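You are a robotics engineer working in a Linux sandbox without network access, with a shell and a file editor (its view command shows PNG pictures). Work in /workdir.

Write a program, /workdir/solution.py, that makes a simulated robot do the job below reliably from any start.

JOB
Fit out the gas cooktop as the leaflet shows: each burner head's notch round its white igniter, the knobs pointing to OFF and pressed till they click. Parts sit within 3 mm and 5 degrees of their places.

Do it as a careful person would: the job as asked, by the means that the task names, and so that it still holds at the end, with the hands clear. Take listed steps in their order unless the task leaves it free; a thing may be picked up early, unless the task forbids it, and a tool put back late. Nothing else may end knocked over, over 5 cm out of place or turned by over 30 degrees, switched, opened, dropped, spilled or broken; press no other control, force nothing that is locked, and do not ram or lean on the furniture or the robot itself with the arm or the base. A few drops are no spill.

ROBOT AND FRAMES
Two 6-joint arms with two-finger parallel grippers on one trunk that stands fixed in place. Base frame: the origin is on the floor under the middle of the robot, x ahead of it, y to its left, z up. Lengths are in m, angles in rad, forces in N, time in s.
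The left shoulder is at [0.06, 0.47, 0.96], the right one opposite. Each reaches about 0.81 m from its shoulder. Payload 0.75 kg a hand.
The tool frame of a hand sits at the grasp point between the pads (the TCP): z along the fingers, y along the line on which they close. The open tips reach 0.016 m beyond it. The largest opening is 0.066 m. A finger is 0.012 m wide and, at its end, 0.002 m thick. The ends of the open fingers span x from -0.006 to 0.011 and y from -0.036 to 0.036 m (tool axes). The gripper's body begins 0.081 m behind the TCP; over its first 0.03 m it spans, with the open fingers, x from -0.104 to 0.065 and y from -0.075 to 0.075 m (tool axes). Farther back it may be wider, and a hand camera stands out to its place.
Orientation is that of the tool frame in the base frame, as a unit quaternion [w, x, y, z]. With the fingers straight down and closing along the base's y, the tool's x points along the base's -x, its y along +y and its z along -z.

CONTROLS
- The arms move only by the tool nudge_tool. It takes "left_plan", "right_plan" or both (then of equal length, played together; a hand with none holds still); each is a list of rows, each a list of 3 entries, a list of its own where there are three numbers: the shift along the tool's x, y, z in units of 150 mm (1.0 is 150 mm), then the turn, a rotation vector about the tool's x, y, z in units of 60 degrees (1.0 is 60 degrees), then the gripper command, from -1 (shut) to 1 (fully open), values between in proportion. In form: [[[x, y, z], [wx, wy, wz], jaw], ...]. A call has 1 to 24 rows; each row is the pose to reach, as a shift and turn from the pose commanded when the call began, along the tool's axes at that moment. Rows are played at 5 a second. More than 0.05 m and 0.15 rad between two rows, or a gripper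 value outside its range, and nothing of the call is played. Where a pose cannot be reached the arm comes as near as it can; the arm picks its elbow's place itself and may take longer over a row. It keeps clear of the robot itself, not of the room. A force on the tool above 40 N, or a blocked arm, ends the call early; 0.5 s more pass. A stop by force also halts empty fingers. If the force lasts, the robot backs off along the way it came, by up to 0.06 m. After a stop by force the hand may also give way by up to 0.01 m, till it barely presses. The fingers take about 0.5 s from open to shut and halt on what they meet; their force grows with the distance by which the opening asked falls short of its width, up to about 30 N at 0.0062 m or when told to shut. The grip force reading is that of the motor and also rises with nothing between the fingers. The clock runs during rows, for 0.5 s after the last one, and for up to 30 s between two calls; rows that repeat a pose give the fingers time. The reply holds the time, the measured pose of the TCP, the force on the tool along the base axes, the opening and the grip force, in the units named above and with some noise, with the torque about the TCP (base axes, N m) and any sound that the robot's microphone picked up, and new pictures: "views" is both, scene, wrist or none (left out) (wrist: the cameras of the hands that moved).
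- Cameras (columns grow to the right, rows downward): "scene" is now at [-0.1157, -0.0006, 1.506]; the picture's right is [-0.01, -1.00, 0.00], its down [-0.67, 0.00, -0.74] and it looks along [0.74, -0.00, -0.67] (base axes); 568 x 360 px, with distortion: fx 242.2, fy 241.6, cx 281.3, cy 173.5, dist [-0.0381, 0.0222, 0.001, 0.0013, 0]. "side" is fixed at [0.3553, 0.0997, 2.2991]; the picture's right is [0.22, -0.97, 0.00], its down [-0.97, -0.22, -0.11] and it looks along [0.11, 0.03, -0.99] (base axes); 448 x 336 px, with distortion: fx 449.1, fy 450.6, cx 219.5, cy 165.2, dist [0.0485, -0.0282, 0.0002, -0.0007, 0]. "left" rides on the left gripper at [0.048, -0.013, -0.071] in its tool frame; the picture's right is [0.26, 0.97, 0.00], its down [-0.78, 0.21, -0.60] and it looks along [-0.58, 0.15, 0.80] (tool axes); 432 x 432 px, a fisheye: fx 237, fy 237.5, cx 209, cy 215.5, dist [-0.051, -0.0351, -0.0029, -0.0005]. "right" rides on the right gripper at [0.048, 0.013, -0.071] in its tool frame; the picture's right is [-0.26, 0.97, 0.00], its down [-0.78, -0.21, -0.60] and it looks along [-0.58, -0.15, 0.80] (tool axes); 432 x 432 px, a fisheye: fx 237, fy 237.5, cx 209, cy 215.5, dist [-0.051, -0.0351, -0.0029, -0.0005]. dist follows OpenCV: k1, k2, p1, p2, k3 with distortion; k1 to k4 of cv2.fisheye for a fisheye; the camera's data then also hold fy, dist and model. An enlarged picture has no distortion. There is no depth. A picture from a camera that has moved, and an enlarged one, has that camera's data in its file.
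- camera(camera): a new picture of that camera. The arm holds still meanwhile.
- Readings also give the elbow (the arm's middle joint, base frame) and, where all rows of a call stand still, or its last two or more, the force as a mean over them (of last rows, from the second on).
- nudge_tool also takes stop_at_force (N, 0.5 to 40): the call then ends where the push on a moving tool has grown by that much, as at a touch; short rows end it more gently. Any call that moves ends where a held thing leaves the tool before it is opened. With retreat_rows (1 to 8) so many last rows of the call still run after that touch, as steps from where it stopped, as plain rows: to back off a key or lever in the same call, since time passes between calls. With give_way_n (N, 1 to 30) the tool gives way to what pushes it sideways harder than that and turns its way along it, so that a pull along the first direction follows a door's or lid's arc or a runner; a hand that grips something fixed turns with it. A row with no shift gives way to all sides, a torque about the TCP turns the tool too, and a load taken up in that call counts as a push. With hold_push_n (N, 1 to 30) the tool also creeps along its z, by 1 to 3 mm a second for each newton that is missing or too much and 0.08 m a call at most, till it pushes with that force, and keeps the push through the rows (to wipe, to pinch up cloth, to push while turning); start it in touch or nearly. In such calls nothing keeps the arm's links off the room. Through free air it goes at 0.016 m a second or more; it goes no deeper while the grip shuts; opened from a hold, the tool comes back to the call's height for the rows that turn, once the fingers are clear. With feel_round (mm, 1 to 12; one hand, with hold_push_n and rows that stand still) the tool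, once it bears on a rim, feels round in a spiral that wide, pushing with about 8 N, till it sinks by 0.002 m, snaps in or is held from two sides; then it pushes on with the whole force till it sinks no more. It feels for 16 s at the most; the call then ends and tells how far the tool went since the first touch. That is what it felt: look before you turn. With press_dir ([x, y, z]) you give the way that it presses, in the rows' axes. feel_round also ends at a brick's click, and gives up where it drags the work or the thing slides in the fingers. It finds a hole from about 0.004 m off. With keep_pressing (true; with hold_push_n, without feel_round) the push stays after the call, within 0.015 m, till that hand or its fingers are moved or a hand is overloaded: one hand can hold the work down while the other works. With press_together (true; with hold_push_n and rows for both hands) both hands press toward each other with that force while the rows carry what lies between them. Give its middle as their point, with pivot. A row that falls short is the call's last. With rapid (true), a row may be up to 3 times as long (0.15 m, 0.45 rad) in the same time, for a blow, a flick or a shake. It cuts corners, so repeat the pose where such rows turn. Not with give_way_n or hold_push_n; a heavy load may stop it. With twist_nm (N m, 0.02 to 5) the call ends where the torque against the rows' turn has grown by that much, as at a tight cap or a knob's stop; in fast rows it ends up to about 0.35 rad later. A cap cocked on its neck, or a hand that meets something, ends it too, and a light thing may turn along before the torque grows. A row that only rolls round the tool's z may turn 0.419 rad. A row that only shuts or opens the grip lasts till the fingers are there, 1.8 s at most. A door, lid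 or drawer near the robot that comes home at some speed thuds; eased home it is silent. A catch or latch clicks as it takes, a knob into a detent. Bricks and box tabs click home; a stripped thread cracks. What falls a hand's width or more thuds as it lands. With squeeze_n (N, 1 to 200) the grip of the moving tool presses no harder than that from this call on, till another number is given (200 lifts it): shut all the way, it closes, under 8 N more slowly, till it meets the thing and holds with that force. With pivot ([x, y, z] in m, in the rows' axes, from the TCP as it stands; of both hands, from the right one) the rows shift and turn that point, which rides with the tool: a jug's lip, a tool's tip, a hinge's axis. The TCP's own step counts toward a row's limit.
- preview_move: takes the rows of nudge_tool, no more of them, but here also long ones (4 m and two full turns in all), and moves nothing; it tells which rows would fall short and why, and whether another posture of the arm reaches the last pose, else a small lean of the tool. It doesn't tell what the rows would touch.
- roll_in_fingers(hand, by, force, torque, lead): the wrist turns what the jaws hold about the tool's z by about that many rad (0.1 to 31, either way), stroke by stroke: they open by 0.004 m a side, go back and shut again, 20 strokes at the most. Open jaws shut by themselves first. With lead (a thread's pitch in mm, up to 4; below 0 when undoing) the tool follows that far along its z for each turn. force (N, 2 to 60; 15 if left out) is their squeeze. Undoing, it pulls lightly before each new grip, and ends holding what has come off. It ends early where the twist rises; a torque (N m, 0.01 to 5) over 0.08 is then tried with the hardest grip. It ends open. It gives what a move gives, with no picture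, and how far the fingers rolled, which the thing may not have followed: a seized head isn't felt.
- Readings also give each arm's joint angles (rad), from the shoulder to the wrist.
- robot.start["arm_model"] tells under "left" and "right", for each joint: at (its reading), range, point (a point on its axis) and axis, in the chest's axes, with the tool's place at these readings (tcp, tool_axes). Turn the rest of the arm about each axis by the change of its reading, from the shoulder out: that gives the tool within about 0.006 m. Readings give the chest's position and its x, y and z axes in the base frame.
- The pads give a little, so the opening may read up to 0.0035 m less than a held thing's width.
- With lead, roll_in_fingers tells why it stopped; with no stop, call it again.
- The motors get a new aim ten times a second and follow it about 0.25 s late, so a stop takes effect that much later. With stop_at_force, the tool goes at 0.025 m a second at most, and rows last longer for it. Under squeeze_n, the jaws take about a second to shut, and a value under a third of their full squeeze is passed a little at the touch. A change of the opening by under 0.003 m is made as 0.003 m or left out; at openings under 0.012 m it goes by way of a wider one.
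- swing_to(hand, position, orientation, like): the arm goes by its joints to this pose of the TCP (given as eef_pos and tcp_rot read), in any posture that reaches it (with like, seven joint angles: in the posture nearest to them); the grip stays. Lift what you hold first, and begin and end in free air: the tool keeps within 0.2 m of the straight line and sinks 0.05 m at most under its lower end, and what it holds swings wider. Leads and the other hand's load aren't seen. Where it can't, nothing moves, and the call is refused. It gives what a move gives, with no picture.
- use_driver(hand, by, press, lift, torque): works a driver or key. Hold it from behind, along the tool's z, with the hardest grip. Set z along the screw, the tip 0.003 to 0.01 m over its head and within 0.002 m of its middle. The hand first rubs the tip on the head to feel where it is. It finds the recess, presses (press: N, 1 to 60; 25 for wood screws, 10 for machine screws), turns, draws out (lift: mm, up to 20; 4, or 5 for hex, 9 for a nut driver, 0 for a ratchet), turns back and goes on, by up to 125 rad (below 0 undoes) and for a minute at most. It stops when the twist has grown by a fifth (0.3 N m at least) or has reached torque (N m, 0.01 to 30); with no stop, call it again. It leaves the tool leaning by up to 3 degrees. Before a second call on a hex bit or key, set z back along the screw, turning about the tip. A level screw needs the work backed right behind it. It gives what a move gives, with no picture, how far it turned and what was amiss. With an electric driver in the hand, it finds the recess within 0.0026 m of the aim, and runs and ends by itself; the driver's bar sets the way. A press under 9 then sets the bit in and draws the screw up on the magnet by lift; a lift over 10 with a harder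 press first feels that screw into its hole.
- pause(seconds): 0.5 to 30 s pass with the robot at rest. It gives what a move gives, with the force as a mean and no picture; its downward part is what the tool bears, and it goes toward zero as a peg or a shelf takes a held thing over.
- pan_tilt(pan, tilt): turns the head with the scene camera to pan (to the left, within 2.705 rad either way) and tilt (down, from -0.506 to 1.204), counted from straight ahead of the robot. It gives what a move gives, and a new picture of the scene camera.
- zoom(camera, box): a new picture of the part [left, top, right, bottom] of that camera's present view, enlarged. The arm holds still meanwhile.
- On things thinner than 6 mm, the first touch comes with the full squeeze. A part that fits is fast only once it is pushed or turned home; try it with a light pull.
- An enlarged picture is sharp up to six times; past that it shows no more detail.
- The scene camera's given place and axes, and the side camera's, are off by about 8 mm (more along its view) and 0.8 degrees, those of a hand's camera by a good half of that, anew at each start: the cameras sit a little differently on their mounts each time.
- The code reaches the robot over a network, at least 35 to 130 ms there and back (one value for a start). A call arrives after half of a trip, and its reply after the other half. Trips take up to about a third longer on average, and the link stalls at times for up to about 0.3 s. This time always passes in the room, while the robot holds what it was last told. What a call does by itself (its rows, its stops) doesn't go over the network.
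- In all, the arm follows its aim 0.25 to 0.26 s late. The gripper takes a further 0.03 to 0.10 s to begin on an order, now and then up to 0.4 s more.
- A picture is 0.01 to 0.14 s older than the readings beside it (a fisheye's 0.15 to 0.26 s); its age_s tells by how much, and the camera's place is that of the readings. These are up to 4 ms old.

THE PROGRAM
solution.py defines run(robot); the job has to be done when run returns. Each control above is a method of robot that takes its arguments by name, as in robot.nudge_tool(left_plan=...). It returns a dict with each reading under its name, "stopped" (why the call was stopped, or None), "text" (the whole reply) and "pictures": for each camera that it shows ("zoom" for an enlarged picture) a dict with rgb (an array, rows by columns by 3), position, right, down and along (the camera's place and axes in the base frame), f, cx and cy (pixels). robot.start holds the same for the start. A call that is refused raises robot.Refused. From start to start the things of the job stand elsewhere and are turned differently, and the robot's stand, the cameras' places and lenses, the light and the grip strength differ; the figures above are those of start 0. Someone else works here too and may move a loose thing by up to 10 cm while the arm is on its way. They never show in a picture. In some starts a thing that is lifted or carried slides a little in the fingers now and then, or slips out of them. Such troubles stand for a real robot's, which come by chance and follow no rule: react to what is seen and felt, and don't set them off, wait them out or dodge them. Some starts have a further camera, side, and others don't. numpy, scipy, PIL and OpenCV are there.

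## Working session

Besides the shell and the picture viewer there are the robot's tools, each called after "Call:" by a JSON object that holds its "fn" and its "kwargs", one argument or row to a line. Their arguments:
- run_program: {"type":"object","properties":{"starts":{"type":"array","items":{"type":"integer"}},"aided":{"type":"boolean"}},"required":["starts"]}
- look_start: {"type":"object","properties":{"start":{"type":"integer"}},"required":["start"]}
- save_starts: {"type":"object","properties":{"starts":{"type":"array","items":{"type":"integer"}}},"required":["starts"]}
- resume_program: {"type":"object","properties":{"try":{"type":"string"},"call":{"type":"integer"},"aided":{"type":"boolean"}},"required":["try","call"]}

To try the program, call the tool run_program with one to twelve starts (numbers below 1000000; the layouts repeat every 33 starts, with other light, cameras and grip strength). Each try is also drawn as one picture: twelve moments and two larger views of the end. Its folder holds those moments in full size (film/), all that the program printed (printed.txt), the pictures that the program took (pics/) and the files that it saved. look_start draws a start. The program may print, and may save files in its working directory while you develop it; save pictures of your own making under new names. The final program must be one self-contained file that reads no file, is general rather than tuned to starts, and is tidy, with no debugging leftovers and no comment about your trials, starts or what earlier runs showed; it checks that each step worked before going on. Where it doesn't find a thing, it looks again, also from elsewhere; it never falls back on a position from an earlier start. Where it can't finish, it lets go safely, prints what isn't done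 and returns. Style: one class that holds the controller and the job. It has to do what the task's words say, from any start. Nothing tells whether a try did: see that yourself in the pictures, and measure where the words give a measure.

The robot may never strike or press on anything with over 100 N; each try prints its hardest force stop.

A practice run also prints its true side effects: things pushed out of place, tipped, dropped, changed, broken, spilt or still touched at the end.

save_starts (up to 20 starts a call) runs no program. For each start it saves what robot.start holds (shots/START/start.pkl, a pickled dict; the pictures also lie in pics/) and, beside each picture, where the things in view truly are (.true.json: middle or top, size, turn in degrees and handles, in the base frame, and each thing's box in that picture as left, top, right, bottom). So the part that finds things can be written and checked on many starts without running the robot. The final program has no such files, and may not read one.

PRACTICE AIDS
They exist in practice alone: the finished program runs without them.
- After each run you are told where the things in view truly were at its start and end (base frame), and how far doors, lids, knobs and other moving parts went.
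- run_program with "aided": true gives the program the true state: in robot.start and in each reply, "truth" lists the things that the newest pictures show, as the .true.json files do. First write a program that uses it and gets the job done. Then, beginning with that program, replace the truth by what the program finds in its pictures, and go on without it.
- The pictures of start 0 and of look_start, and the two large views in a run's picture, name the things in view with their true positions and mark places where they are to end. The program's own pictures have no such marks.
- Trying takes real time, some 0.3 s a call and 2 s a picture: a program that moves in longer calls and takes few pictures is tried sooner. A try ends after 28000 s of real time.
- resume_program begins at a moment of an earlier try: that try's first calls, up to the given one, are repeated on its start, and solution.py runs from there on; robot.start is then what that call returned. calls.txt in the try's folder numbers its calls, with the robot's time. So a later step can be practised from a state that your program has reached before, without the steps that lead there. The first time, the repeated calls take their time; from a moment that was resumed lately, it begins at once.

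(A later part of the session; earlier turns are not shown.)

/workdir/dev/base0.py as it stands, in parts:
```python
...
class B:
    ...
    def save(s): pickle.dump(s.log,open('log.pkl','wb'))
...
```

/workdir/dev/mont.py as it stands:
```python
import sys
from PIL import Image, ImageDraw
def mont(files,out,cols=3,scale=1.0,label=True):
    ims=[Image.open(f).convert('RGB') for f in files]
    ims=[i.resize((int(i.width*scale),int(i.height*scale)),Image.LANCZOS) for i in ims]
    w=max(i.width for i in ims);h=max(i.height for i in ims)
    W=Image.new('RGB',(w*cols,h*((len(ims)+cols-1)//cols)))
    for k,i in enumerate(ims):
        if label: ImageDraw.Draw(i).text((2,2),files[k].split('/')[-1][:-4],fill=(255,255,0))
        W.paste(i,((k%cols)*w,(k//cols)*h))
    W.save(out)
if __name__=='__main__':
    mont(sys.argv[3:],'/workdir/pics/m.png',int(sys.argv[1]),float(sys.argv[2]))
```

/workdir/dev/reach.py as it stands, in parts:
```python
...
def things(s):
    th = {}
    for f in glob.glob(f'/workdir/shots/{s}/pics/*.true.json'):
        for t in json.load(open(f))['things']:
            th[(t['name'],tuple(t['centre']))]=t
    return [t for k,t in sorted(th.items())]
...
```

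Call:
{"fn": "run_program", "kwargs": {
  "starts": [0,3,5,6,12,16],
  "aided": true
}}

```text
start 0: the program ran to its end; ended at 101 s after 94 calls; force stops 0; side effects: none; picture: runs/011_start0/film.png
truly, at the start (base frame, m): gas cooktop middle [0.57, 0.16, 0.777], turned -90.0 degrees; drip ring middle [0.449, 0.623, 0.747], turned -31.0 degrees; large burner head middle [0.376, -0.051, 0.752], turned 12.0 degrees; large burner cap middle [0.372, 0.239, 0.747], turned -180.0 degrees; burner grate middle [0.647, 0.569, 0.765], turned -84.0 degrees; knob bezel middle [0.368, 0.464, 0.744], turned -73.0 degrees; drip ring middle [0.436, -0.292, 0.747], turned 1.0 degrees; small burner head middle [0.372, 0.353, 0.752], turned 156.0 degrees; small burner cap middle [0.372, 0.059, 0.747], turned -93.0 degrees; burner grate middle [0.66, -0.257, 0.765], turned 43.0 degrees; knob bezel middle [0.462, -0.168, 0.744], turned -98.0 degrees; control knob middle [0.46, 0.458, 0.752], turned -98.0 degrees; control knob middle [0.366, 0.156, 0.752], turned 108.0 degrees
truly, at the end (base frame, m): gas cooktop middle [0.57, 0.16, 0.777], turned -90.0 degrees; drip ring middle [0.449, 0.623, 0.747], turned -31.0 degrees; large burner head middle [0.376, -0.051, 0.752], turned 12.0 degrees; large burner cap middle [0.372, 0.239, 0.747], turned -180.0 degrees; burner grate middle [0.647, 0.569, 0.765], turned -84.0 degrees; knob bezel middle [0.368, 0.464, 0.744], turned -73.0 degrees; drip ring middle [0.436, -0.292, 0.747], turned 1.0 degrees; small burner head middle [0.372, 0.353, 0.752], turned 156.0 degrees; small burner cap middle [0.372, 0.059, 0.747], turned -93.0 degrees; burner grate middle [0.66, -0.257, 0.765], turned 43.0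 degrees; knob bezel middle [0.462, -0.168, 0.744], turned -98.0 degrees; control knob middle [0.46, 0.458, 0.752], turned -98.0 degrees; control knob middle [0.366, 0.156, 0.752], turned 108.0 degrees
 1.2 None False fk [-0.4 -0.2 -0.1]
go left 2 [-7.8 -0.3 -1.9] [ 0.01  1.15 -0.26] 1.3 0.8 None False fk [-0.3  0.2 -0.2]
go left 3 [-6.6 -1.  -9.2] [ 0.02  1.83 -0.37] 1.5 1.0 None False fk [0.2 0.1 0.1]
go left 6 [-7.  -4.1 -9.6] [-0.22  1.25 -0.28] 2.0 1.5 None False fk [ 0.3 -0.1  0.4]
go left 2 [-7.  -4.2 -9.3] [-0.13  1.6  -0.28] 1.3 1.0 None False fk [-0.1  0.1 -0.2]
go left 2 [ -6.2  -3.9 -25.8] [-0.34  2.73 -0.27] 1.3 1.1 None False fk [-0.2 -0.1  0.3]
go left 7 [-0.8 -2.4 -6.7] [-0.46  1.2  -0.27] 2.0 1.8 None False fk [-0.4 -0.5 -0.5]
go left 2 [-7.1 -4.5 -5.7] [-0.46  1.2  -0.15] 1.3 0.8 None False fk [0.4 0.  0.3]
go left 2 [ -5.7  -4.1 -13.5] [-0.74  2.07 -0.15] 1.3 0.8 None False fk [-0.6 -0.2 -0.3]
go left 5 [ -1.   -1.2 -12.5] [-1.09  1.58 -0.19] 1.6 1.5 None False fk [-0.4 -0.1  0.2]
go right 21 [ -7.2  -1.2 -10.8] [-1.38  1.13  0.33] 4.8 3.3 None False fk [-0.2  0.2  0.1]
go right 4 [ -1.7  -6.4 -13.1] [-1.19  0.89 -0.64] 1.8 1.1 None False fk [-0.1 -0.   0. ]
go right 7 [ -2.7  -4.8 -26.4] [-2.41  1.34  0.54] 2.4 1.7 None False fk [-0.5  0.1 -0.7]
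go right 4 [ -2.5  -5.2 -22.2] [-2.08  1.62 -0.22] 1.7 1.0 None False fk [ 0.5  0.1 -0.4]
go right 12 [-2.7 -1.1 -9.4] [-1.    1.01 -0.49] 3.5 2.6 None False fk [ 0.2 -0.1  0.4]
go right 18 [  0.1  -1.9 -11.7] [-1.14  0.7   0.29] 4.5 3.3 None False fk [-0.7  0.6  0.3]
go right 9 [ -3.6  -2.  -20.6] [-0.84  2.18 -0.54] 2.7 1.8 None False fk [ 0.1 -0.3  0. ]
go right 2 [ -6.6  -2.9 -10.4] [-0.65  1.75 -0.21] 1.6 0.7 None False fk [ 0.1 -0.1 -0.4]
go right 2 [ -2.7  -1.5 -10.7] [-0.48  1.43 -0.07] 1.3 0.8 None False fk [-0.1 -0.2 -0.4]
go right 9 [-0.7  0.7 -5.3] [-0.77  1.35 -0.15] 2.4 2.5 None False fk [0.  0.4 0.1]
go right 2 [-7.2 -2.  -3.3] [-0.47  1.07 -0.26] 1.3 0.8 None False fk [-0.5 -0.5 -0.2]
go right 2 [ -6.4  -1.6 -12.8] [-0.9   1.91 -0.26] 1.4 0.7 None False fk [-0.  -0.3 -0.2]
go right 3 [-5.1 -3.6 -7.7] [-0.76  1.2  -0.08] 1.1 1.4 None False fk [-0.  -0.   0.2]
go right 2 [-5.6 -4.3 -8.1] [-0.94  1.38 -0.08] 1.4 0.9 None False fk [-0.4  0.1 -0.3]
go right 3 [ -5.4  -3.6 -23.5] [-1.59  2.25 -0.08] 1.5 0.9 None False fk [-0.2 -0.3 -0.4]
go right 4 [ -2.8  -2.6 -17.8] [-1.54  1.28 -0.1 ] 1.5 1.2 None False fk [ 0.2 -0.  -0.2]
go right 2 [-4.1 -4.5 -7.5] [-1.18  1.08 -0.1 ] 1.3 0.8 None False fk [-0.1  0.2  0. ]
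go right 3 [ -2.7  -3.7 -21.8] [-2.15  1.75 -0.1 ] 1.6 1.0 None False fk [-0.5  0.4 -0.2]
go right 19 [ 4.8 -0.4 -7. ] [0.52 0.92 0.41] 4.4 3.4 None False fk [ 0.1  0.  -0.2]

start 3: the program ran to its end; ended at 100 s after 93 calls; force stops 0; side effects: none; picture: runs/011_start3/film.png
truly, at the start (base frame, m): gas cooktop middle [0.58, 0.128, 0.777], turned -98.0 degrees; drip ring middle [0.455, 0.604, 0.747], turned -22.0 degrees; large burner head middle [0.356, -0.025, 0.752], turned 176.0 degrees; large burner cap middle [0.356, 0.294, 0.747], turned -60.0 degrees; burner grate middle [0.726, 0.505, 0.765], turned 152.0 degrees; knob bezel middle [0.454, 0.458, 0.744], turned -67.0 degrees; drip ring middle [0.412, -0.272, 0.747], turned -134.0 degrees; small burner head middle [0.332, 0.449, 0.752], turned -102.0 degrees; small burner cap middle [0.375, 0.048, 0.747], turned -90.0 degrees; burner grate middle [0.633, -0.241, 0.765], turned 99.0 degrees; knob bezel middle [0.346, -0.106, 0.744], turned 20.0 degrees; control knob middle [0.356, 0.196, 0.752], turned 151.0 degrees; control knob middle [0.348, 0.121, 0.752], turned 160.0 degrees
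truly, at the end (base frame, m): gas cooktop middle [0.58, 0.128, 0.777], turned -98.0 degrees; drip ring middle [0.455, 0.604, 0.747], turned -22.0 degrees; large burner head middle [0.356, -0.025, 0.752], turned 176.0 degrees; large burner cap middle [0.356, 0.294, 0.747], turned -60.0 degrees; burner grate middle [0.726, 0.505, 0.765], turned 152.0 degrees; knob bezel middle [0.454, 0.458, 0.744], turned -67.0 degrees; drip ring middle [0.412, -0.272, 0.747], turned -134.0 degrees; small burner head middle [0.332, 0.449, 0.752], turned -102.0 degrees; small burner cap middle [0.375, 0.048, 0.747], turned -90.0 degrees; burner grate middle [0.633, -0.241, 0.765], turned 99.0 degrees; knob bezel middle [0.346, -0.106, 0.744], turned 20.0 degrees; control knob middle [0.356, 0.196, 0.752], turned 151.0 degrees; control knob middle [0.348, 0.121, 0.752], turned 160.0 degrees
1.0 None False fk [-0.1  0.2  0.1]
go left 2 [-8.4  1.9 -4.6] [ 0.02  1.37 -0.32] 1.0 0.7 None False fk [0.2 0.2 0.2]
go left 2 [-8.2  2.  -4.3] [ 0.02  1.37 -0.32] 1.3 0.8 None False fk [-0.3  0.3 -0.2]
go left 3 [ -7.3   2.4 -15.9] [ 0.15  2.4  -0.2 ] 1.5 1.0 None False fk [ 0.1 -0.1 -0.1]
go left 6 [ -5.   -1.8 -11.1] [-0.15  1.49 -0.37] 1.8 1.4 None False fk [0.1 0.3 0.1]
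go left 2 [ -8.6  -1.9 -11.4] [-0.08  1.94 -0.14] 1.3 0.7 None False fk [-0.4  0.5 -0.3]
go left 10 [ 0.2 -0.5 -8. ] [-0.56  1.3  -0.21] 2.9 2.1 None False fk [-0.  -0.2 -0.1]
go left 2 [-7.3 -3.3 -5.6] [-0.56  1.3  -0.21] 1.3 0.9 None False fk [-0.1 -0.3 -0.3]
go left 2 [ -7.2  -2.6 -13.7] [-0.71  2.2  -0.1 ] 1.3 0.9 None False fk [ 0.1 -0.5 -0.3]
go left 5 [ -3.   -3.3 -11.7] [-0.95  1.51 -0.41] 1.6 1.1 None False fk [0.4 0.4 0.4]
go right 20 [ -2.6  -6.  -12.7] [-1.43  1.31 -0.32] 4.5 3.5 None False fk [-0.3  0.   0.6]
go right 4 [-1.  -4.3 -8.9] [-0.9   0.81 -0.38] 1.8 1.2 None False fk [-0.  -0.1 -0.2]
go right 7 [ -4.   -0.6 -14.1] [-1.64  0.62  0.54] 2.6 1.9 None False fk [ 0.5 -0.2  0.2]
go right 4 [ -2.2  -4.8 -21. ] [-1.97  1.55 -0.44] 1.7 1.3 None False fk [ 0.4 -0.5 -0.1]
go right 12 [ -4.4   0.7 -10.7] [-0.92  1.16 -0.14] 3.5 2.4 None False fk [-0.   0.2  0.3]
go right 18 [  1.1  -4.1 -17.7] [-1.5   1.16  0.31] 4.5 3.3 None False fk [-0.2  0.1 -0.4]
go right 8 [ -2.2  -1.2 -21.6] [-1.02  2.25 -0.58] 2.5 1.8 None False fk [-0.1 -0.3  0.1]
go right 2 [ -8.1  -3.2 -10.5] [-0.66  1.62 -0.33] 1.3 0.9 None False fk [-0.1 -0.1 -0.4]
go right 2 [ -6.6  -2.5 -28.6] [-1.13  2.82 -0.33] 1.3 0.9 None False fk [-0.  -0.2 -0.4]
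go right 8 [ 1.  -2.2 -6.3] [-0.62  1.02 -0.54] 2.2 2.1 None False fk [ 0.2 -0.1  0.2]
go right 2 [-3.7 -4.9 -4.6] [-0.62  1.02 -0.54] 1.3 0.8 None False fk [-0.1 -0.6  0.2]
go right 2 [ -3.8  -4.8 -13.8] [-0.94  1.77 -0.4 ] 1.3 0.9 None False fk [-0.6  0.1 -0.2]
go right 4 [-2.4 -8.2 -8.2] [-0.91  0.83 -0.4 ] 1.4 1.2 None False fk [-0.6 -0.3 -0.5]
go right 2 [-1.3 -8.9 -6.5] [-1.27  1.04 -0.4 ] 1.3 0.8 None False fk [ 0.1 -0.4  0.2]
go right 3 [ -2.7  -8.  -18.7] [-2.03  1.56 -0.15] 1.5 1.1 None False fk [-0.3 -0.1 -0.5]
go right 2 [-3.1 -8.7 -8.5] [-1.41  0.93 -0.16] 1.0 0.8 None False fk [0.2 0.1 0.5]
go right 2 [-2.7 -9.5 -9.2] [-1.62  1.08 -0.16] 1.3 0.8 None False fk [-0.3  0.4  0.1]
go right 3 [ -2.1  -6.9 -26.4] [-2.46  1.67 -0.01] 1.5 1.0 None False fk [ 0.4 -0.3 -0.1]
go right 20 [ 1.2  0.3 -5. ] [0.67 0.99 0.55] 4.6 3.2 None False fk [-0.3  0.1  0.1]

start 5: the program ran to its end; ended at 106 s after 94 calls; force stops 0; side effects: none; picture: runs/011_start5/film.png
truly, at the start (base frame, m): gas cooktop middle [0.645, 0.111, 0.777], turned -93.0 degrees; drip ring middle [0.45, 0.546, 0.747], turned -96.0 degrees; large burner head middle [0.406, -0.096, 0.752], turned 14.0 degrees; large burner cap middle [0.436, 0.298, 0.747], turned -85.0 degrees; burner grate middle [0.662, 0.58, 0.765], turned -43.0 degrees; knob bezel middle [0.445, 0.4, 0.744], turned -121.0 degrees; drip ring middle [0.489, -0.351, 0.747], turned -30.0 degrees; small burner head middle [0.572, 0.414, 0.752], turned -85.0 degrees; small burner cap middle [0.509, -0.203, 0.747], turned -69.0 degrees; burner grate middle [0.747, -0.295, 0.765], turned -93.0 degrees; knob bezel middle [0.414, -0.191, 0.744], turned -86.0 degrees; control knob middle [0.406, 0.022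, 0.752], turned 57.0 degrees; control knob middle [0.423, 0.114, 0.752], turned 95.0 degrees
truly, at the end (base frame, m): gas cooktop middle [0.645, 0.111, 0.777], turned -93.0 degrees; drip ring middle [0.45, 0.546, 0.747], turned -96.0 degrees; large burner head middle [0.406, -0.096, 0.752], turned 14.0 degrees; large burner cap middle [0.436, 0.298, 0.747], turned -85.0 degrees; burner grate middle [0.662, 0.58, 0.765], turned -43.0 degrees; knob bezel middle [0.445, 0.4, 0.744], turned -121.0 degrees; drip ring middle [0.489, -0.351, 0.747], turned -30.0 degrees; small burner head middle [0.572, 0.414, 0.752], turned -85.0 degrees; small burner cap middle [0.509, -0.203, 0.747], turned -69.0 degrees; burner grate middle [0.747, -0.295, 0.765], turned -93.0 degrees; knob bezel middle [0.414, -0.191, 0.744], turned -86.0 degrees; control knob middle [0.406, 0.022, 0.752], turned 57.0 degrees; control knob middle [0.423, 0.114, 0.752], turned 95.0 degrees
se fk [-0.1  0.2  0.1]
go left 2 [ -8.9   0.8 -11. ] [-0.27  1.7   0.2 ] 1.4 0.9 None False fk [-0.6 -0.1 -0.7]
go left 2 [ -7.5   1.2 -25.9] [-0.5   2.95  0.21] 1.4 0.7 None False fk [-0.4 -0.2 -0.4]
go left 8 [ 0.3  0.4 -6.3] [-0.26  1.47 -0.36] 2.2 1.6 None False fk [-0.2  0.4 -0.1]
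go left 2 [-6.7 -1.8 -3.5] [-0.26  1.47 -0.12] 1.4 0.9 None False fk [-0.4 -0.1  0.1]
go left 2 [ -6.1  -1.5 -11.7] [-0.33  2.27 -0.01] 1.5 0.8 None False fk [ 0.1 -0.1  0. ]
go left 5 [ 0.6  1.1 -8.1] [-0.91  1.4  -0.19] 1.6 1.3 None False fk [-0.1 -0.1  0. ]
go right 20 [ -1.4   0.1 -12.2] [-1.21  1.39  0.13] 4.8 3.4 None False fk [-0.7  0.1  0.1]
go right 4 [ -1.4  -4.  -12.7] [-1.47  1.73 -0.54] 1.9 1.1 None False fk [-0.5  0.1 -0.8]
go right 7 [ -5.4  -4.6 -26.7] [-2.07  1.54  0.61] 2.5 1.7 None False fk [ 0.3 -0.4 -0.5]
go right 4 [ -1.1  -5.7 -22.7] [-1.91  1.81  0.09] 2.0 1.6 None False fk [-0.5  0.7  0.1]
go right 12 [ -3.5   1.  -11.2] [-0.85  0.92 -0.14] 3.5 2.8 None False fk [-0.3  0.3  0.3]
go right 18 [  0.3  -4.2 -24.2] [-1.62  1.5   0.36] 4.7 3.2 None False fk [ 0.1  0.  -0.5]
go right 9 [  0.   -1.3 -12.3] [-0.38  1.47 -0.8 ] 2.8 2.0 None False fk [-0.2 -0.1  0.6]
go right 2 [-3.9 -2.  -7.7] [-0.24  1.12 -0.54] 1.4 0.7 None False fk [-0.1 -0.4  0.1]
go right 2 [ -4.   -1.9 -14.6] [-0.44  1.68 -0.45] 1.5 0.8 None False fk [ 0.1 -0.5 -0.1]
go right 10 [-2.1 -3.8 -5.6] [-0.43  1.45 -0.33] 2.6 2.5 None False fk [0.2 0.6 0.3]
go right 2 [-8.3 -4.9 -3.1] [-0.56  1.54 -0.33] 1.4 0.8 None False fk [ 0.1 -0.3  0. ]
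go right 2 [ -7.1  -4.5 -13.1] [-0.78  2.32 -0.33] 1.4 1.0 None False fk [-0.2 -0.1 -0.4]
go right 4 [-5.7 -4.7 -7.6] [-0.67  1.12 -0.25] 1.4 1.6 None False fk [-0.1 -0.2 -0.2]
go right 2 [-8.  -6.1 -8.1] [-0.84  1.32 -0.11] 1.4 0.9 None False fk [ 0.  -0.1  0.4]
go right 3 [ -5.   -4.6 -24.3] [-1.36  2.36 -0.11] 1.7 1.1 None False fk [-0.3 -0.  -0.2]
go right 4 [ -2.2  -3.9 -11.7] [-0.88  1.15 -0.18] 1.4 1.2 None False fk [ 0.1 -0.  -0.4]
go right 2 [-5.3 -6.6 -7.4] [-0.74  1.08 -0.32] 1.4 1.0 None False fk [-0.5 -0.5 -0.6]
go right 3 [ -5.2  -6.1 -19.1] [-1.51  1.9  -0.18] 1.6 0.9 None False fk [ 0.1 -0.4 -0.5]
go right 2 [-3.6 -6.8 -7.6] [-0.97  1.08 -0.2 ] 1.0 0.8 None False fk [-0.1  0.4  0.2]
go right 2 [-4.7 -8.1 -9.8] [-1.12  1.14 -0.2 ] 1.4 0.9 None False fk [-0.5 -0.1 -0.5]
go right 3 [ -4.5  -7.6 -24.6] [-1.96  1.9  -0.15] 1.6 1.2 None False fk [-0.2 -0.1  0.2]
go right 18 [ 1.6  2.5 -8. ] [0.38 0.84 0.66] 4.2 3.1 None False fk [-0.1  0.5  0.2]

start 6: the program ran to its end; ended at 95 s after 93 calls; force stops 2, the hardest at 40 N; side effects: none; picture: runs/011_start6/film.png
truly, at the start (base frame, m): gas cooktop middle [0.545, 0.265, 0.777], turned -89.0 degrees; drip ring middle [0.342, 0.744, 0.747], turned -122.0 degrees; large burner head middle [0.304, 0.057, 0.752], turned -104.0 degrees; large burner cap middle [0.32, 0.355, 0.747], turned -70.0 degrees; burner grate middle [0.569, 0.646, 0.765], turned 153.0 degrees; knob bezel middle [0.36, 0.582, 0.744], turned -79.0 degrees; drip ring middle [0.381, -0.189, 0.747], turned -10.0 degrees; small burner head middle [0.346, 0.454, 0.752], turned 130.0 degrees; small burner cap middle [0.313, 0.158, 0.747], turned -110.0 degrees; burner grate middle [0.609, -0.125, 0.765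], turned -70.0 degrees; knob bezel middle [0.299, -0.032, 0.744], turned -84.0 degrees; control knob middle [0.332, 0.255, 0.752], turned 73.0 degrees; control knob middle [0.439, -0.011, 0.752], turned 173.0 degrees
truly, at the end (base frame, m): gas cooktop middle [0.545, 0.265, 0.777], turned -89.0 degrees; drip ring middle [0.342, 0.744, 0.747], turned -122.0 degrees; large burner head middle [0.304, 0.057, 0.752], turned -104.0 degrees; large burner cap middle [0.32, 0.355, 0.747], turned -70.0 degrees; burner grate middle [0.569, 0.646, 0.765], turned 153.0 degrees; knob bezel middle [0.36, 0.582, 0.744], turned -79.0 degrees; drip ring middle [0.381, -0.189, 0.747], turned -10.0 degrees; small burner head middle [0.346, 0.454, 0.752], turned 130.0 degrees; small burner cap middle [0.313, 0.158, 0.747], turned -110.0 degrees; burner grate middle [0.609, -0.125, 0.765], turned -70.0 degrees; knob bezel middle [0.299, -0.032, 0.744], turned -84.0 degrees; control knob middle [0.332, 0.255, 0.752], turned 73.0 degrees; control knob middle [0.439, -0.011, 0.752], turned 173.0 degrees
  0. ]
go left 2 [ -5.1  -3.1 -22.9] [-1.13  2.6  -0.43] 1.4 0.7 None False fk [-0.5  0.1  0. ]
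go left 6 [-1.1 -5.3 -6.6] [-0.47  1.31 -0.77] 1.7 1.2 None False fk [ 0.2 -0.1  0.1]
go left 2 [-9.  -5.8 -2.5] [-0.62  1.52 -0.44] 1.4 0.9 None False fk [ 0.1 -0.3 -0. ]
go left 3 [ -7.7  -3.5 -10.4] [-0.84  2.06 -0.42] 1.5 0.9 None False fk [-0.1 -0.5 -0. ]
go left 3 [ 0.1 -1.7 -4.5] [-0.77  0.68 -0.49] 1.2 1.4 None False fk [ 0.1 -0.  -0.2]
go left 2 [-4.2 -5.8 -0.9] [-1.01  0.95 -0.49] 1.3 0.9 None False fk [-0.8 -0.2 -0.3]
go left 2 [-2.2 -3.8 -9.8] [-1.54  1.35 -0.49] 1.3 0.8 None False fk [-0.3  0.1  0.4]
go left 4 [  0.   -1.3 -11.7] [-1.16  1.8  -0.3 ] 1.4 1.2 None False fk [-0.1  0.2  0.1]
go right 22 [  8.8 -23.2  51.2] [ 0.22  0.02 -1.18] 4.4 3.7 None True fk [ 0.2 -0.2 -0.2]
go right 4 [ 10.7 -28.2  42.9] [ 0.11  0.69 -1.68] 1.8 1.1 None False fk [ 0.   0.  -0.5]
go right 7 [  9.9 -21.9  35.2] [-1.04 -0.03 -0.61] 2.5 1.9 None False fk [ 0.1 -0.1 -0.3]
go right 4 [ 15.5 -27.3  36.7] [-0.93  0.71 -1.41] 1.8 1.3 None False fk [-0.6 -0.1 -0.2]
go right 12 [  8.1 -22.   47. ] [ 0.77 -0.11 -1.53] 3.3 2.1 None False fk [ 0.1 -0.2 -0.5]
go right 18 [ 13.1 -22.7  41.3] [-0.53  0.32 -0.98] 4.6 3.2 None False fk [ 0.5 -0.1 -0.2]
go right 7 [  9.8 -31.7  39.6] [ 0.01  1.2  -1.99] 2.4 1.4 None False fk [0.3 0.1 0.4]
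go right 2 [  5.2 -31.3  48.8] [ 0.4   0.84 -1.38] 1.4 1.1 None False fk [ 0.2 -0.1  0.5]
go right 2 [  6.1 -30.7  44.3] [ 0.28  0.81 -1.14] 1.3 0.7 None False fk [ 0.1 -0.4  0.2]
go right 9 [253.   71.6  35. ] [ 1.85 -1.02 -9.62] 0.9 0.8 None True fk [-0.5  0.2  0.2]
go right 2 [224.4  46.3 102.3] [ 2.08 -1.3  -9.62] 1.2 0.7 None True fk [ 0.   0.2 -0.5]
go right 2 [222.   44.9  39.7] [ 1.17 -0.17 -9.62] 1.1 1.1 None True fk [ 0.   0.2 -0.6]
go right 6 [ 153.3 -134.3   72.8] [  1.69  -0.61 -18.88] 0.8 0.7 None True fk [-0.1  0.  -0.4]
go right 2 [ 127.7 -165.   137.9] [  1.69  -0.61 -18.88] 1.1 0.7 None True fk [0.2 0.  0.1]
go right 5 [ 118.3 -112.   139. ] [  1.81  -1.47 -19.03] 1.9 1.5 None False fk [-0.   0.2  0.1]
go right 2 [ 127.2 -124.2  144.2] [  1.81  -1.47 -19.03] 1.4 0.9 None False fk [ 0.   0.3 -0.1]
go right 3 [ 126.  -124.6  133.3] [  1.04  -0.85 -18.93] 1.5 1.1 None False fk [-0.2  0.2  0.1]
go right 20 [127.7  75.5  88.2] [ 5.81 -2.77 27.46] 3.5 2.9 stopped in row 15 (right hand): the force on the tool passed its limit at 40 N (the readings are from after the stop); the commanded pose is now the measured one False fk [0.3 0.3 0.1]

start 12: the program ran to its end; ended at 104 s after 93 calls; force stops 0; side effects: none; picture: runs/011_start12/film.png
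truly, at the start (base frame, m): gas cooktop middle [0.592, 0.201, 0.777], turned -88.0 degrees; drip ring middle [0.468, 0.587, 0.747], turned -78.0 degrees; large burner head middle [0.376, -0.022, 0.752], turned 11.0 degrees; large burner cap middle [0.36, 0.271, 0.747], turned -90.0 degrees; burner grate middle [0.779, 0.584, 0.765], turned 28.0 degrees; knob bezel middle [0.365, 0.468, 0.744], turned -100.0 degrees; drip ring middle [0.466, -0.391, 0.747], turned -87.0 degrees; small burner head middle [0.396, 0.37, 0.752], turned 151.0 degrees; small burner cap middle [0.354, -0.12, 0.747], turned -110.0 degrees; burner grate middle [0.681, -0.225, 0.765], turned 151.0 degrees; knob bezel middle [0.517, -0.162, 0.744], turned -52.0 degrees; control knob middle [0.385, 0.171, 0.752], turned -76.0 degrees; control knob middle [0.383, 0.099, 0.752], turned -119.0 degrees
truly, at the end (base frame, m): gas cooktop middle [0.592, 0.201, 0.777], turned -88.0 degrees; drip ring middle [0.468, 0.587, 0.747], turned -78.0 degrees; large burner head middle [0.376, -0.022, 0.752], turned 11.0 degrees; large burner cap middle [0.36, 0.271, 0.747], turned -90.0 degrees; burner grate middle [0.779, 0.584, 0.765], turned 28.0 degrees; knob bezel middle [0.365, 0.468, 0.744], turned -100.0 degrees; drip ring middle [0.466, -0.391, 0.747], turned -87.0 degrees; small burner head middle [0.396, 0.37, 0.752], turned 151.0 degrees; small burner cap middle [0.354, -0.12, 0.747], turned -110.0 degrees; burner grate middle [0.681, -0.225, 0.765], turned 151.0 degrees; knob bezel middle [0.517, -0.162, 0.744], turned -52.0 degrees; control knob middle [0.385, 0.171, 0.752], turned -76.0 degrees; control knob middle [0.383, 0.099, 0.752], turned -119.0 degrees
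6 1.0 None False fk [0.2 0.2 0.1]
go left 12 [-2.6 -3.1 -8.2] [-0.37  0.81 -0.14] 3.1 2.5 None False fk [0.2 0.  0.5]
go left 2 [ -7.3  -3.7 -11.6] [-0.41  1.78 -0.12] 1.4 0.9 None False fk [ 0.1 -0.  -0.5]
go left 2 [ -5.9  -3.3 -31.7] [-0.49  2.83 -0.12] 1.4 0.9 None False fk [ 0.1 -0.2  0.3]
go left 11 [-3.1 -2.5 -8.5] [-0.4   1.22 -0.02] 2.9 2.1 None False fk [-0.3  0.5 -0.5]
go left 2 [-9.7 -3.6 -5.4] [-0.55  1.43  0.1 ] 1.3 0.8 None False fk [0.5 0.  0.3]
go left 2 [ -7.6  -3.1 -13. ] [-0.77  2.21  0.1 ] 1.4 0.8 None False fk [-0.4 -0.2 -0.1]
go left 5 [ -2.1  -3.8 -11.1] [-1.17  1.44 -0.05] 1.6 1.3 None False fk [ 0.1 -0.4 -0.1]
go right 21 [ -4.  -1. -11.] [-1.46  1.19  0.52] 4.7 3.4 None False fk [ 0.1 -0.5 -0.2]
go right 4 [-0.8 -3.4 -7.6] [-1.01  0.68 -0.57] 1.9 1.0 None False fk [ 0.  -0.2  0.1]
go right 7 [ -5.4  -4.1 -11.7] [-1.49  0.88  0.68] 2.3 1.6 None False fk [0.1 0.4 0.1]
go right 4 [ -2.4  -5.9 -26.4] [-2.21  1.74 -0.42] 1.8 1.1 None False fk [-0.1 -0.2 -0.1]
go right 12 [-2.1  2.3 -7.7] [-0.58  0.37 -0.24] 3.5 2.4 None False fk [ 0.   0.1 -0.3]
go right 18 [ -0.2  -3.2 -10.8] [-1.53  1.13  0.16] 4.6 3.3 None False fk [-0.2 -0.3  0. ]
go right 11 [-1.8  2.9 -8.6] [-0.37  1.46 -0.34] 3.1 1.8 None False fk [ 0.2 -0.3  0.2]
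go right 2 [-4.9  0.3 -4.9] [-0.34  1.12  0.01] 1.4 0.7 None False fk [ 0.1 -0.6 -0.1]
go right 2 [ -5.5   0.4 -14.2] [-0.53  1.91  0.01] 1.3 0.7 None False fk [-0.1 -0.9 -0.4]
go right 8 [-2.2 -2.2 -8.3] [-0.33  1.1  -0.21] 2.2 2.4 None False fk [-0.5  0.4  0.1]
go right 2 [ -1.7  -2.7 -14.3] [-0.47  1.09 -0.19] 1.5 0.9 None False fk [-0.5  0.2 -0.4]
go right 5 [ -2.5  -2.1 -14.9] [-0.84  1.18  0.21] 2.0 1.3 None False fk [0.2 0.1 0.8]
go right 2 [-7.3 -5.2 -9.3] [-0.87  1.29  0.1 ] 1.3 0.9 None False fk [ 0.1 -0.1  0. ]
go right 3 [ -7.3  -4.8 -25. ] [-1.54  2.29  0.21] 1.6 1.0 None False fk [ 0.  -0.1 -0.2]
go right 5 [ -0.3  -4.4 -12. ] [-1.4   1.37 -0.07] 1.6 1.2 None False fk [-0.7  0.1 -0.3]
go right 2 [-3.3 -7.8 -4.7] [-1.05  0.9  -0.17] 1.3 0.7 None False fk [-0.1  0.1 -0.1]
go right 3 [ -3.8  -4.3 -20.1] [-1.9   1.64 -0.17] 1.6 1.0 None False fk [-0.2  0.2  0.4]
go right 2 [-3.6 -5.6 -8.8] [-0.93  0.81 -0.29] 0.9 0.8 None False fk [-0.  -0.2 -0.2]
go right 2 [ -5.   -6.9 -11. ] [-1.3   1.01 -0.29] 1.4 0.8 None False fk [-0.1 -0.1 -0.2]
go right 3 [ -4.   -5.3 -26.6] [-2.28  1.66 -0.24] 1.5 1.0 None False fk [-0.2 -0.4 -0.5]
go right 21 [ 0.1 -0.7 -6.1] [0.74 0.85 0.08] 4.9 3.8 None False fk [-0.1 -0.2 -0.1]

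start 16: the program ran to its end; ended at 99 s after 92 calls; force stops 0; side effects: none; picture: runs/011_start16/film.png
truly, at the start (base frame, m): gas cooktop middle [0.632, 0.104, 0.777], turned 96.0 degrees; drip ring middle [0.516, 0.622, 0.747], turned -52.0 degrees; large burner head middle [0.398, -0.106, 0.752], turned 0.0 degrees; large burner cap middle [0.416, 0.231, 0.747], turned -82.0 degrees; burner grate middle [0.785, 0.497, 0.765], turned 120.0 degrees; knob bezel middle [0.412, 0.356, 0.744], turned 148.0 degrees; drip ring middle [0.47, -0.331, 0.747], turned -95.0 degrees; small burner head middle [0.598, 0.455, 0.752], turned -157.0 degrees; small burner cap middle [0.424, 0.012, 0.747], turned -88.0 degrees; burner grate middle [0.726, -0.304, 0.765], turned -137.0 degrees; knob bezel middle [0.398, -0.205, 0.744], turned -90.0 degrees; control knob middle [0.401, 0.139, 0.752], turned 149.0 degrees; control knob middle [0.425, 0.076, 0.752], turned 20.0 degrees
truly, at the end (base frame, m): gas cooktop middle [0.632, 0.104, 0.777], turned 96.0 degrees; drip ring middle [0.516, 0.622, 0.747], turned -52.0 degrees; large burner head middle [0.398, -0.106, 0.752], turned 0.0 degrees; large burner cap middle [0.416, 0.231, 0.747], turned -82.0 degrees; burner grate middle [0.785, 0.497, 0.765], turned 120.0 degrees; knob bezel middle [0.412, 0.356, 0.744], turned 148.0 degrees; drip ring middle [0.47, -0.331, 0.747], turned -95.0 degrees; small burner head middle [0.598, 0.455, 0.752], turned -157.0 degrees; small burner cap middle [0.424, 0.012, 0.747], turned -88.0 degrees; burner grate middle [0.726, -0.304, 0.765], turned -137.0 degrees; knob bezel middle [0.398, -0.205, 0.744], turned -90.0 degrees; control knob middle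 [0.401, 0.139, 0.752], turned 149.0 degrees; control knob middle [0.425, 0.076, 0.752], turned 20.0 degrees
 None False fk [-0.5 -0.  -0. ]
go left 3 [ -5.4   0.9 -14.3] [0.68 2.1  0.11] 1.5 0.9 None False fk [-0.1  0.2  0.1]
go left 5 [-5.1 -0.  -9. ] [-0.1   1.38 -0.12] 1.8 2.2 None False fk [-0.5 -0.3 -0.8]
go left 2 [ -8.4   0.5 -10.3] [ 0.03  1.83 -0.12] 1.3 0.8 None False fk [-0.2 -0.3 -0. ]
go left 3 [ -6.9   0.5 -24.4] [ 0.04  2.98 -0.24] 1.5 1.0 None False fk [-0.2 -0.4  0.1]
go left 3 [ -2.5   0.8 -17.2] [ 0.07  1.7  -0.16] 1.6 1.3 None False fk [ 0.4 -0.4  0.9]
go left 2 [ -5.7   0.2 -13.8] [-0.22  2.05 -0.06] 1.4 0.7 None False fk [-0.7 -0.8 -1. ]
go left 10 [ 0.9  0.5 -9.8] [-0.71  1.51 -0.13] 2.9 1.8 None False fk [ 0.6 -0.   0.3]
go left 2 [-6.8 -2.1 -6. ] [-0.67  1.28 -0.13] 1.3 0.8 None False fk [0.2 0.8 0.5]
go left 2 [ -7.8  -2.5 -17. ] [-0.93  2.17 -0.13] 1.3 0.8 None False fk [-0.6  0.6 -0.3]
go left 6 [ 1.2  1.2 -5.8] [-0.74  0.85 -0.19] 1.8 1.5 None False fk [-0.1 -0.3 -0.3]
go right 20 [ -5.3  -1.6 -10. ] [-1.02  1.21  0.08] 4.5 3.1 None False fk [-0.2 -0.2  0.1]
go right 4 [-0.2 -4.2 -8.8] [-0.74  0.79 -0.41] 1.8 1.2 None False fk [-0.6  0.2 -0.7]
go right 7 [ -3.9  -1.  -14.7] [-1.35  1.02  0.5 ] 2.4 1.6 None False fk [-0.2 -0.  -0.1]
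go right 4 [ -1.3  -3.7 -22.4] [-1.78  1.72 -0.2 ] 1.7 1.4 None False fk [-0.3  0.  -0.8]
go right 12 [ -3.8  -1.  -10.2] [-0.94  0.99 -0.28] 3.3 2.1 None False fk [ 0.4 -0.5 -0.2]
go right 18 [  1.3  -3.5 -14.1] [-1.05  0.98  0.42] 4.5 3.0 None False fk [0.2 0.3 0.5]
go right 9 [ -2.   -4.4 -11.1] [-0.23  0.99 -0.56] 2.7 1.9 None False fk [ 0.1 -0.5  0.3]
go right 2 [-3.2 -4.5 -8.8] [-0.25  1.26 -0.38] 1.3 0.7 None False fk [-0.2  0.6 -0.8]
go right 10 [-0.5 -4.1 -8.2] [-0.43  1.21 -0.31] 2.9 1.8 None False fk [-0.4 -0.1 -0.3]
go right 2 [-7.3 -4.2 -2.1] [-0.3   1.11 -0.2 ] 1.3 0.7 None False fk [ 0.1 -0.2  0. ]
go right 2 [ -6.7  -4.3 -13.1] [-0.67  1.98 -0.31] 1.3 0.9 None False fk [-0.1 -0.3  0.2]
go right 3 [-3.9 -3.5 -2.5] [-0.62  0.75 -0.18] 1.1 0.9 None False fk [ 0.5 -0.1  0.3]
go right 2 [-7.1 -5.3 -4.9] [-0.88  1.15 -0.18] 1.3 0.9 None False fk [-0.1  0.1 -0.3]
go right 3 [ -4.4  -3.8 -17.7] [-1.54  2.01 -0.18] 1.5 1.0 None False fk [-0.3  0.1  0. ]
go right 2 [-2.2 -7.  -8.5] [-0.97  1.08 -0.45] 1.0 0.8 None False fk [-0.   0.2 -0.3]
go right 2 [-4.5 -8.6 -7.3] [-1.12  1.14 -0.45] 1.3 0.9 None False fk [-0.6 -0.2 -0.6]
go right 3 [ -2.6  -7.3 -20.7] [-2.    2.   -0.45] 1.5 1.1 None False fk [ 0.1 -0.2  0.6]
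go right 17 [ 1.9 -2.3 -7.1] [ 0.71  0.74 -0.17] 3.9 3.5 None False fk [ 0.3 -0.1 -0.2]
```

```bash
cd /workdir; ls runs
```

```text
002_start0
003_start0
004_start0
005_start0
006_start0
007_start0
008_start0
009_start0
010_start0
010_start12
010_start16
010_start3
010_start5
010_start6
011_start0
011_start12
011_start16
011_start3
011_start5
011_start6
```

```bash
cd /workdir; head -4 runs/011_start6/printed.txt | cut -c1-260; head -4 runs/011_start0/printed.txt | cut -c1-200; sed -n 50,56p runs/011_start6/calls.txt | cut -c1-250; ls runs/011_start6; grep -i "reach" -r runs/011_start6/calls.txt | cut -c1-300 | head
python3 - <<'E'
import pickle,numpy as np,PIL.Image as I
rows=[]
for s in (0,6,16):
    th,L=pickle.load(open(f'/workdir/runs/011_start{s}/log.pkl','rb'))
    rows.append(np.hstack([l['pic']['rgb'] for l in L if l['tag']=='survey']))
print(rows[0].shape,{k:v for k,v in L[1]['pic'].items() if k!='rgb'})
I.fromarray(np.vstack(rows)).save('/workdir/pics/m.png')
E
```

```text
swing left [ 1.9 -0.3 -4.3] [-0.67  0.99 -0.3 ] 2.4 2.5 None clock: 2.4|left_eef_pos: [0.293, 0.6278, 1.0457]|left_tcp_rot: [-0.01, -0.293, 0.956, -0.003]|left_w
swing right [46.2 69.6 -2.4] [ 2.63 -0.45 13.04] 2.5 2.7 stopped (right hand): the force on the tool passed its limit at 40 N (the readings are from after the stop); the commanded pose is now the measured one clock: 4.9|left_eef_pos: [0.2927, 0.6274, 1.0452]|l
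go left 9 [-2.7  1.4 -4. ] [ 0.17  0.78 -0.3 ] 3.7 2.0 None False fk [ 0.3  0.6 -0.5]
go left 4 [-3.   7.7 -9.8] [ 0.83  1.57 -0.36] 1.8 1.2 None False fk [-0.2 -0.3  0.1]
swing left [ 1.8 -0.3 -5.3] [-0.52  0.92  0.06] 2.1 2.2 None clock: 2.1|left_eef_pos: [0.2929, 0.6278, 1.0447]|left_tcp_rot: [-0.009, -0.296, 0.955, -0.002]|left
swing right [ 0.9  0.3 -5.3] [ 0.67  0.99 -0.06] 2.6 2.7 None clock: 4.7|left_eef_pos: [0.2923, 0.6281, 1.0445]|left_tcp_rot: [-0.01, -0.296, 0.955, -0.002]|left_
go left 12 [ -5.5   5.5 -10.6] [0.74 1.24 0.41] 4.5 2.5 None False fk [0.1 0.4 0.3]
go left 4 [ -5.9   5.  -10.4] [ 1.29  1.32 -0.54] 1.8 1.1 None False fk [-0.2  0.2  0.3]
50 49.7 s nudge_tool
51 50.1 s camera
52 51.1 s nudge_tool
53 51.4 s camera
54 52.6 s nudge_tool
55 53.8 s nudge_tool
56 54.1 s camera
calls.txt
film
film.png
log.pkl
pics
printed.txt
solution.py
(357, 1704, 3) {'position': array([-0.1214,  0.02  ,  1.5003]), 'right': array([ 0.2267, -0.974 ,  0.    ]), 'down': array([-0.6991, -0.1627, -0.6963]), 'along': array([ 0.6781,  0.1578, -0.7178]), 'f': 672.3, 'cx': 541.7, 'cy': 149.7, 'age_s': 0.028}
```

View /workdir/pics/m.png

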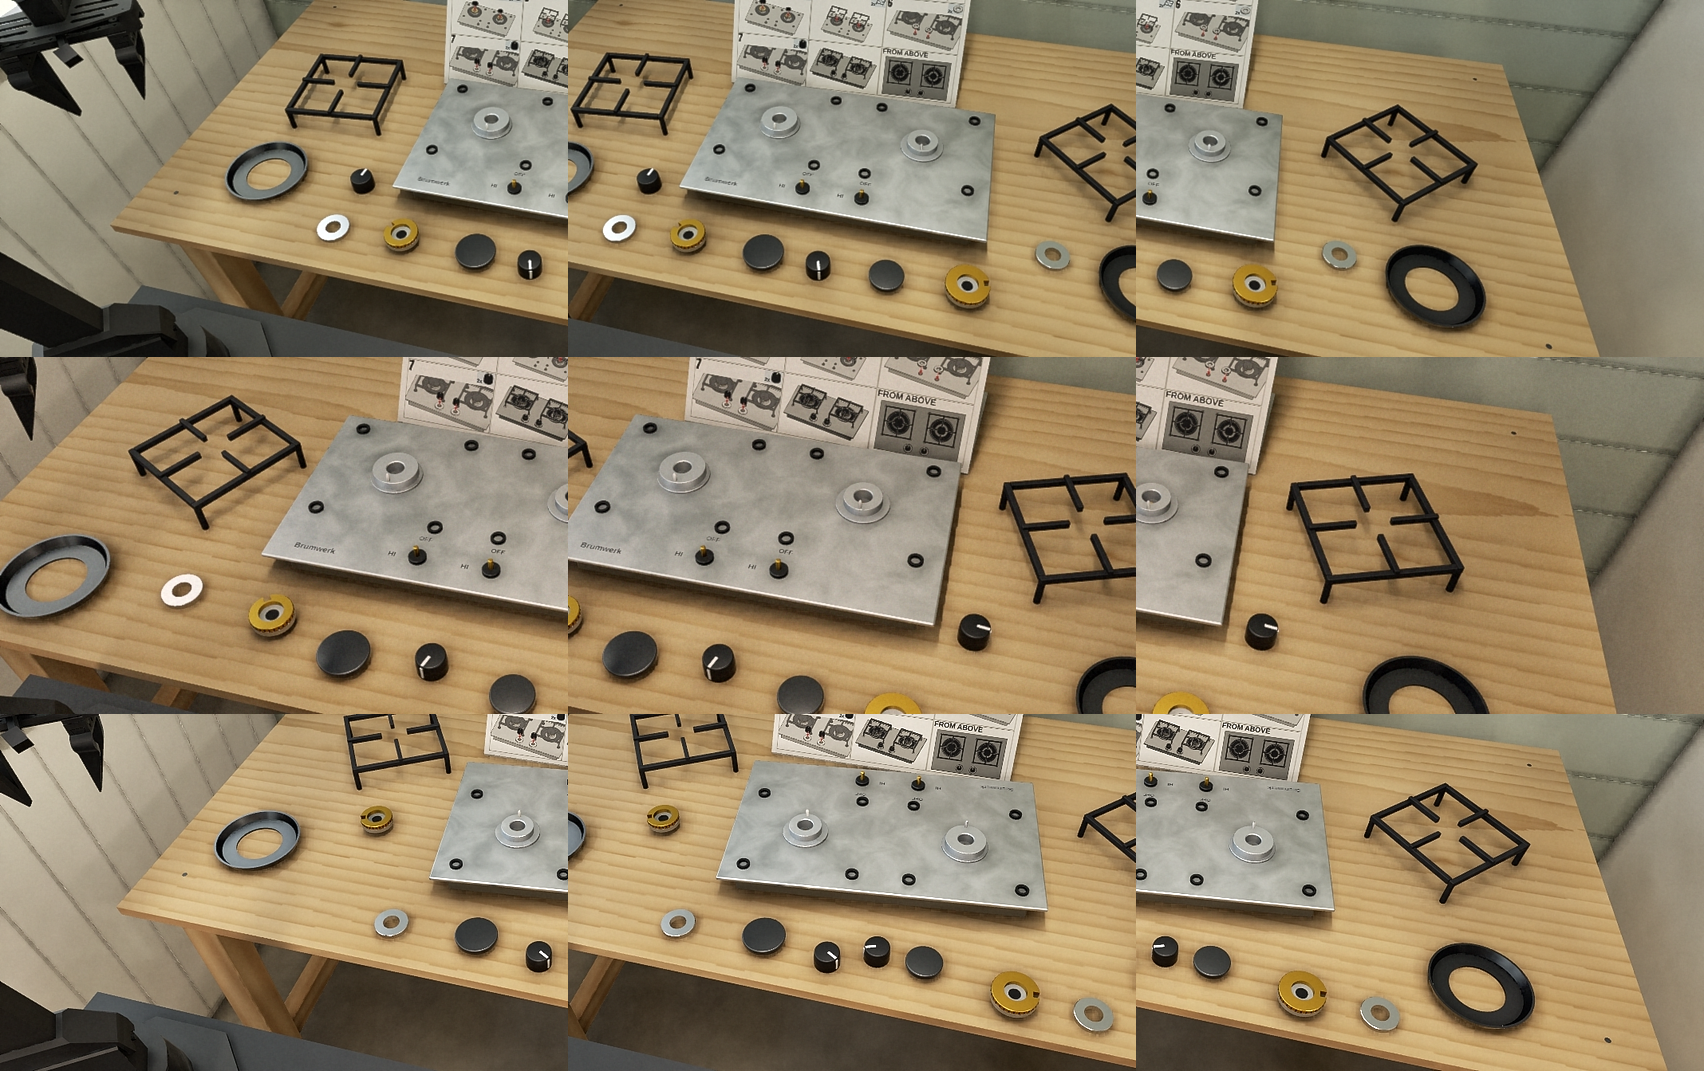

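```bash
cd /workdir
python3 - <<'E'
import sys; sys.path.insert(0,'dev')
from reach import *
for s in range(20):
    T=things(s); c=[t for t in T if t['name']=='gas cooktop'][0]
    a=np.radians(c['yaw']+90); R=np.array([[np.cos(a),-np.sin(a)],[np.sin(a),np.cos(a)]])
    f=lambda u,v: np.array(c['centre'][:2])+R@[u,v]
    d=lambda p:(round(float(np.hypot(*(p-[.06,.47]))),3),round(float(np.hypot(*(p-[.06,-.47]))),3))
    print(s,c['centre'][:2],c['yaw'],'LB',d(f(.0287,.1186)),'SB',d(f(.0287,-.1186)),'K',d(f(-.1,.045)),d(f(-.1,-.045)),'grates',[min(d(np.array(t['centre'][:2]))) for t in T if 'grate' in t['name']])
E
python3 dev/mont.py 5 0.66 $(for i in $(seq 0 19); do ls shots/$i/pics/*scene.png; done)
```

```text
0 [0.57, 0.16] -90.0 LB (0.572, 0.922) SB (0.688, 0.743) K (0.488, 0.79) (0.542, 0.714) grates [0.595, 0.637]
1 [0.584, 0.212] -95.0 LB (0.581, 0.976) SB (0.661, 0.78) K (0.475, 0.851) (0.513, 0.771) grates [0.551, 0.701]
2 [0.536, 0.203] -88.0 LB (0.522, 0.937) SB (0.638, 0.753) K (0.437, 0.807) (0.492, 0.73) grates [0.558, 0.649]
3 [0.58, 0.128] -98.0 LB (0.609, 0.908) SB (0.705, 0.714) K (0.513, 0.783) (0.558, 0.703) grates [0.617, 0.667]
4 [0.583, 0.192] 91.0 LB (0.636, 0.736) SB (0.518, 0.922) K (0.702, 0.879) (0.664, 0.943) grates [0.62, 0.66]
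5 [0.645, 0.111] -93.0 LB (0.665, 0.933) SB (0.774, 0.763) K (0.577, 0.798) (0.626, 0.725) grates [0.612, 0.709]
6 [0.545, 0.265] -89.0 LB (0.519, 0.996) SB (0.609, 0.804) K (0.417, 0.868) (0.461, 0.789) grates [0.539, 0.648]
7 [0.581, 0.202] -87.0 LB (0.563, 0.96) SB (0.676, 0.786) K (0.477, 0.826) (0.53, 0.752) grates [0.698, 0.689]
8 [0.553, 0.192] -91.0 LB (0.548, 0.94) SB (0.654, 0.752) K (0.457, 0.811) (0.507, 0.733) grates [0.573, 0.537]
9 [0.533, 0.256] -93.0 LB (0.517, 0.984) SB (0.597, 0.783) K (0.41, 0.862) (0.449, 0.78) grates [0.595, 0.692]
10 [0.568, 0.165] -91.0 LB (0.57, 0.926) SB (0.682, 0.743) K (0.484, 0.795) (0.536, 0.718) grates [0.636, 0.698]
11 [0.58, 0.134] -86.0 LB (0.582, 0.904) SB (0.717, 0.74) K (0.513, 0.766) (0.574, 0.696) grates [0.656, 0.65]
12 [0.592, 0.201] -88.0 LB (0.576, 0.967) SB (0.684, 0.791) K (0.487, 0.832) (0.537, 0.759) grates [0.668, 0.728]
13 [0.566, 0.153] -90.0 LB (0.57, 0.914) SB (0.69, 0.735) K (0.489, 0.782) (0.544, 0.706) grates [0.703, 0.683]
14 [0.62, 0.21] -90.0 LB (0.605, 0.992) SB (0.7, 0.813) K (0.508, 0.859) (0.552, 0.784) grates [0.611, 0.684]
15 [0.587, 0.202] -94.0 LB (0.584, 0.969) SB (0.671, 0.777) K (0.482, 0.842) (0.523, 0.763) grates [0.588, 0.696]
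16 [0.632, 0.104] 96.0 LB (0.739, 0.717) SB (0.587, 0.87) K (0.786, 0.865) (0.736, 0.917) grates [0.686, 0.726]
17 [0.623, 0.103] -90.0 LB (0.642, 0.91) SB (0.765, 0.746) K (0.564, 0.772) (0.62, 0.702) grates [0.702, 0.73]
18 [0.601, 0.121] -90.0 LB (0.615, 0.91) SB (0.737, 0.74) K (0.536, 0.774) (0.591, 0.702) grates [0.579, 0.672]
19 [0.603, 0.177] -88.0 LB (0.593, 0.954) SB (0.707, 0.782) K (0.508, 0.818) (0.561, 0.746) grates [0.549, 0.671]
```

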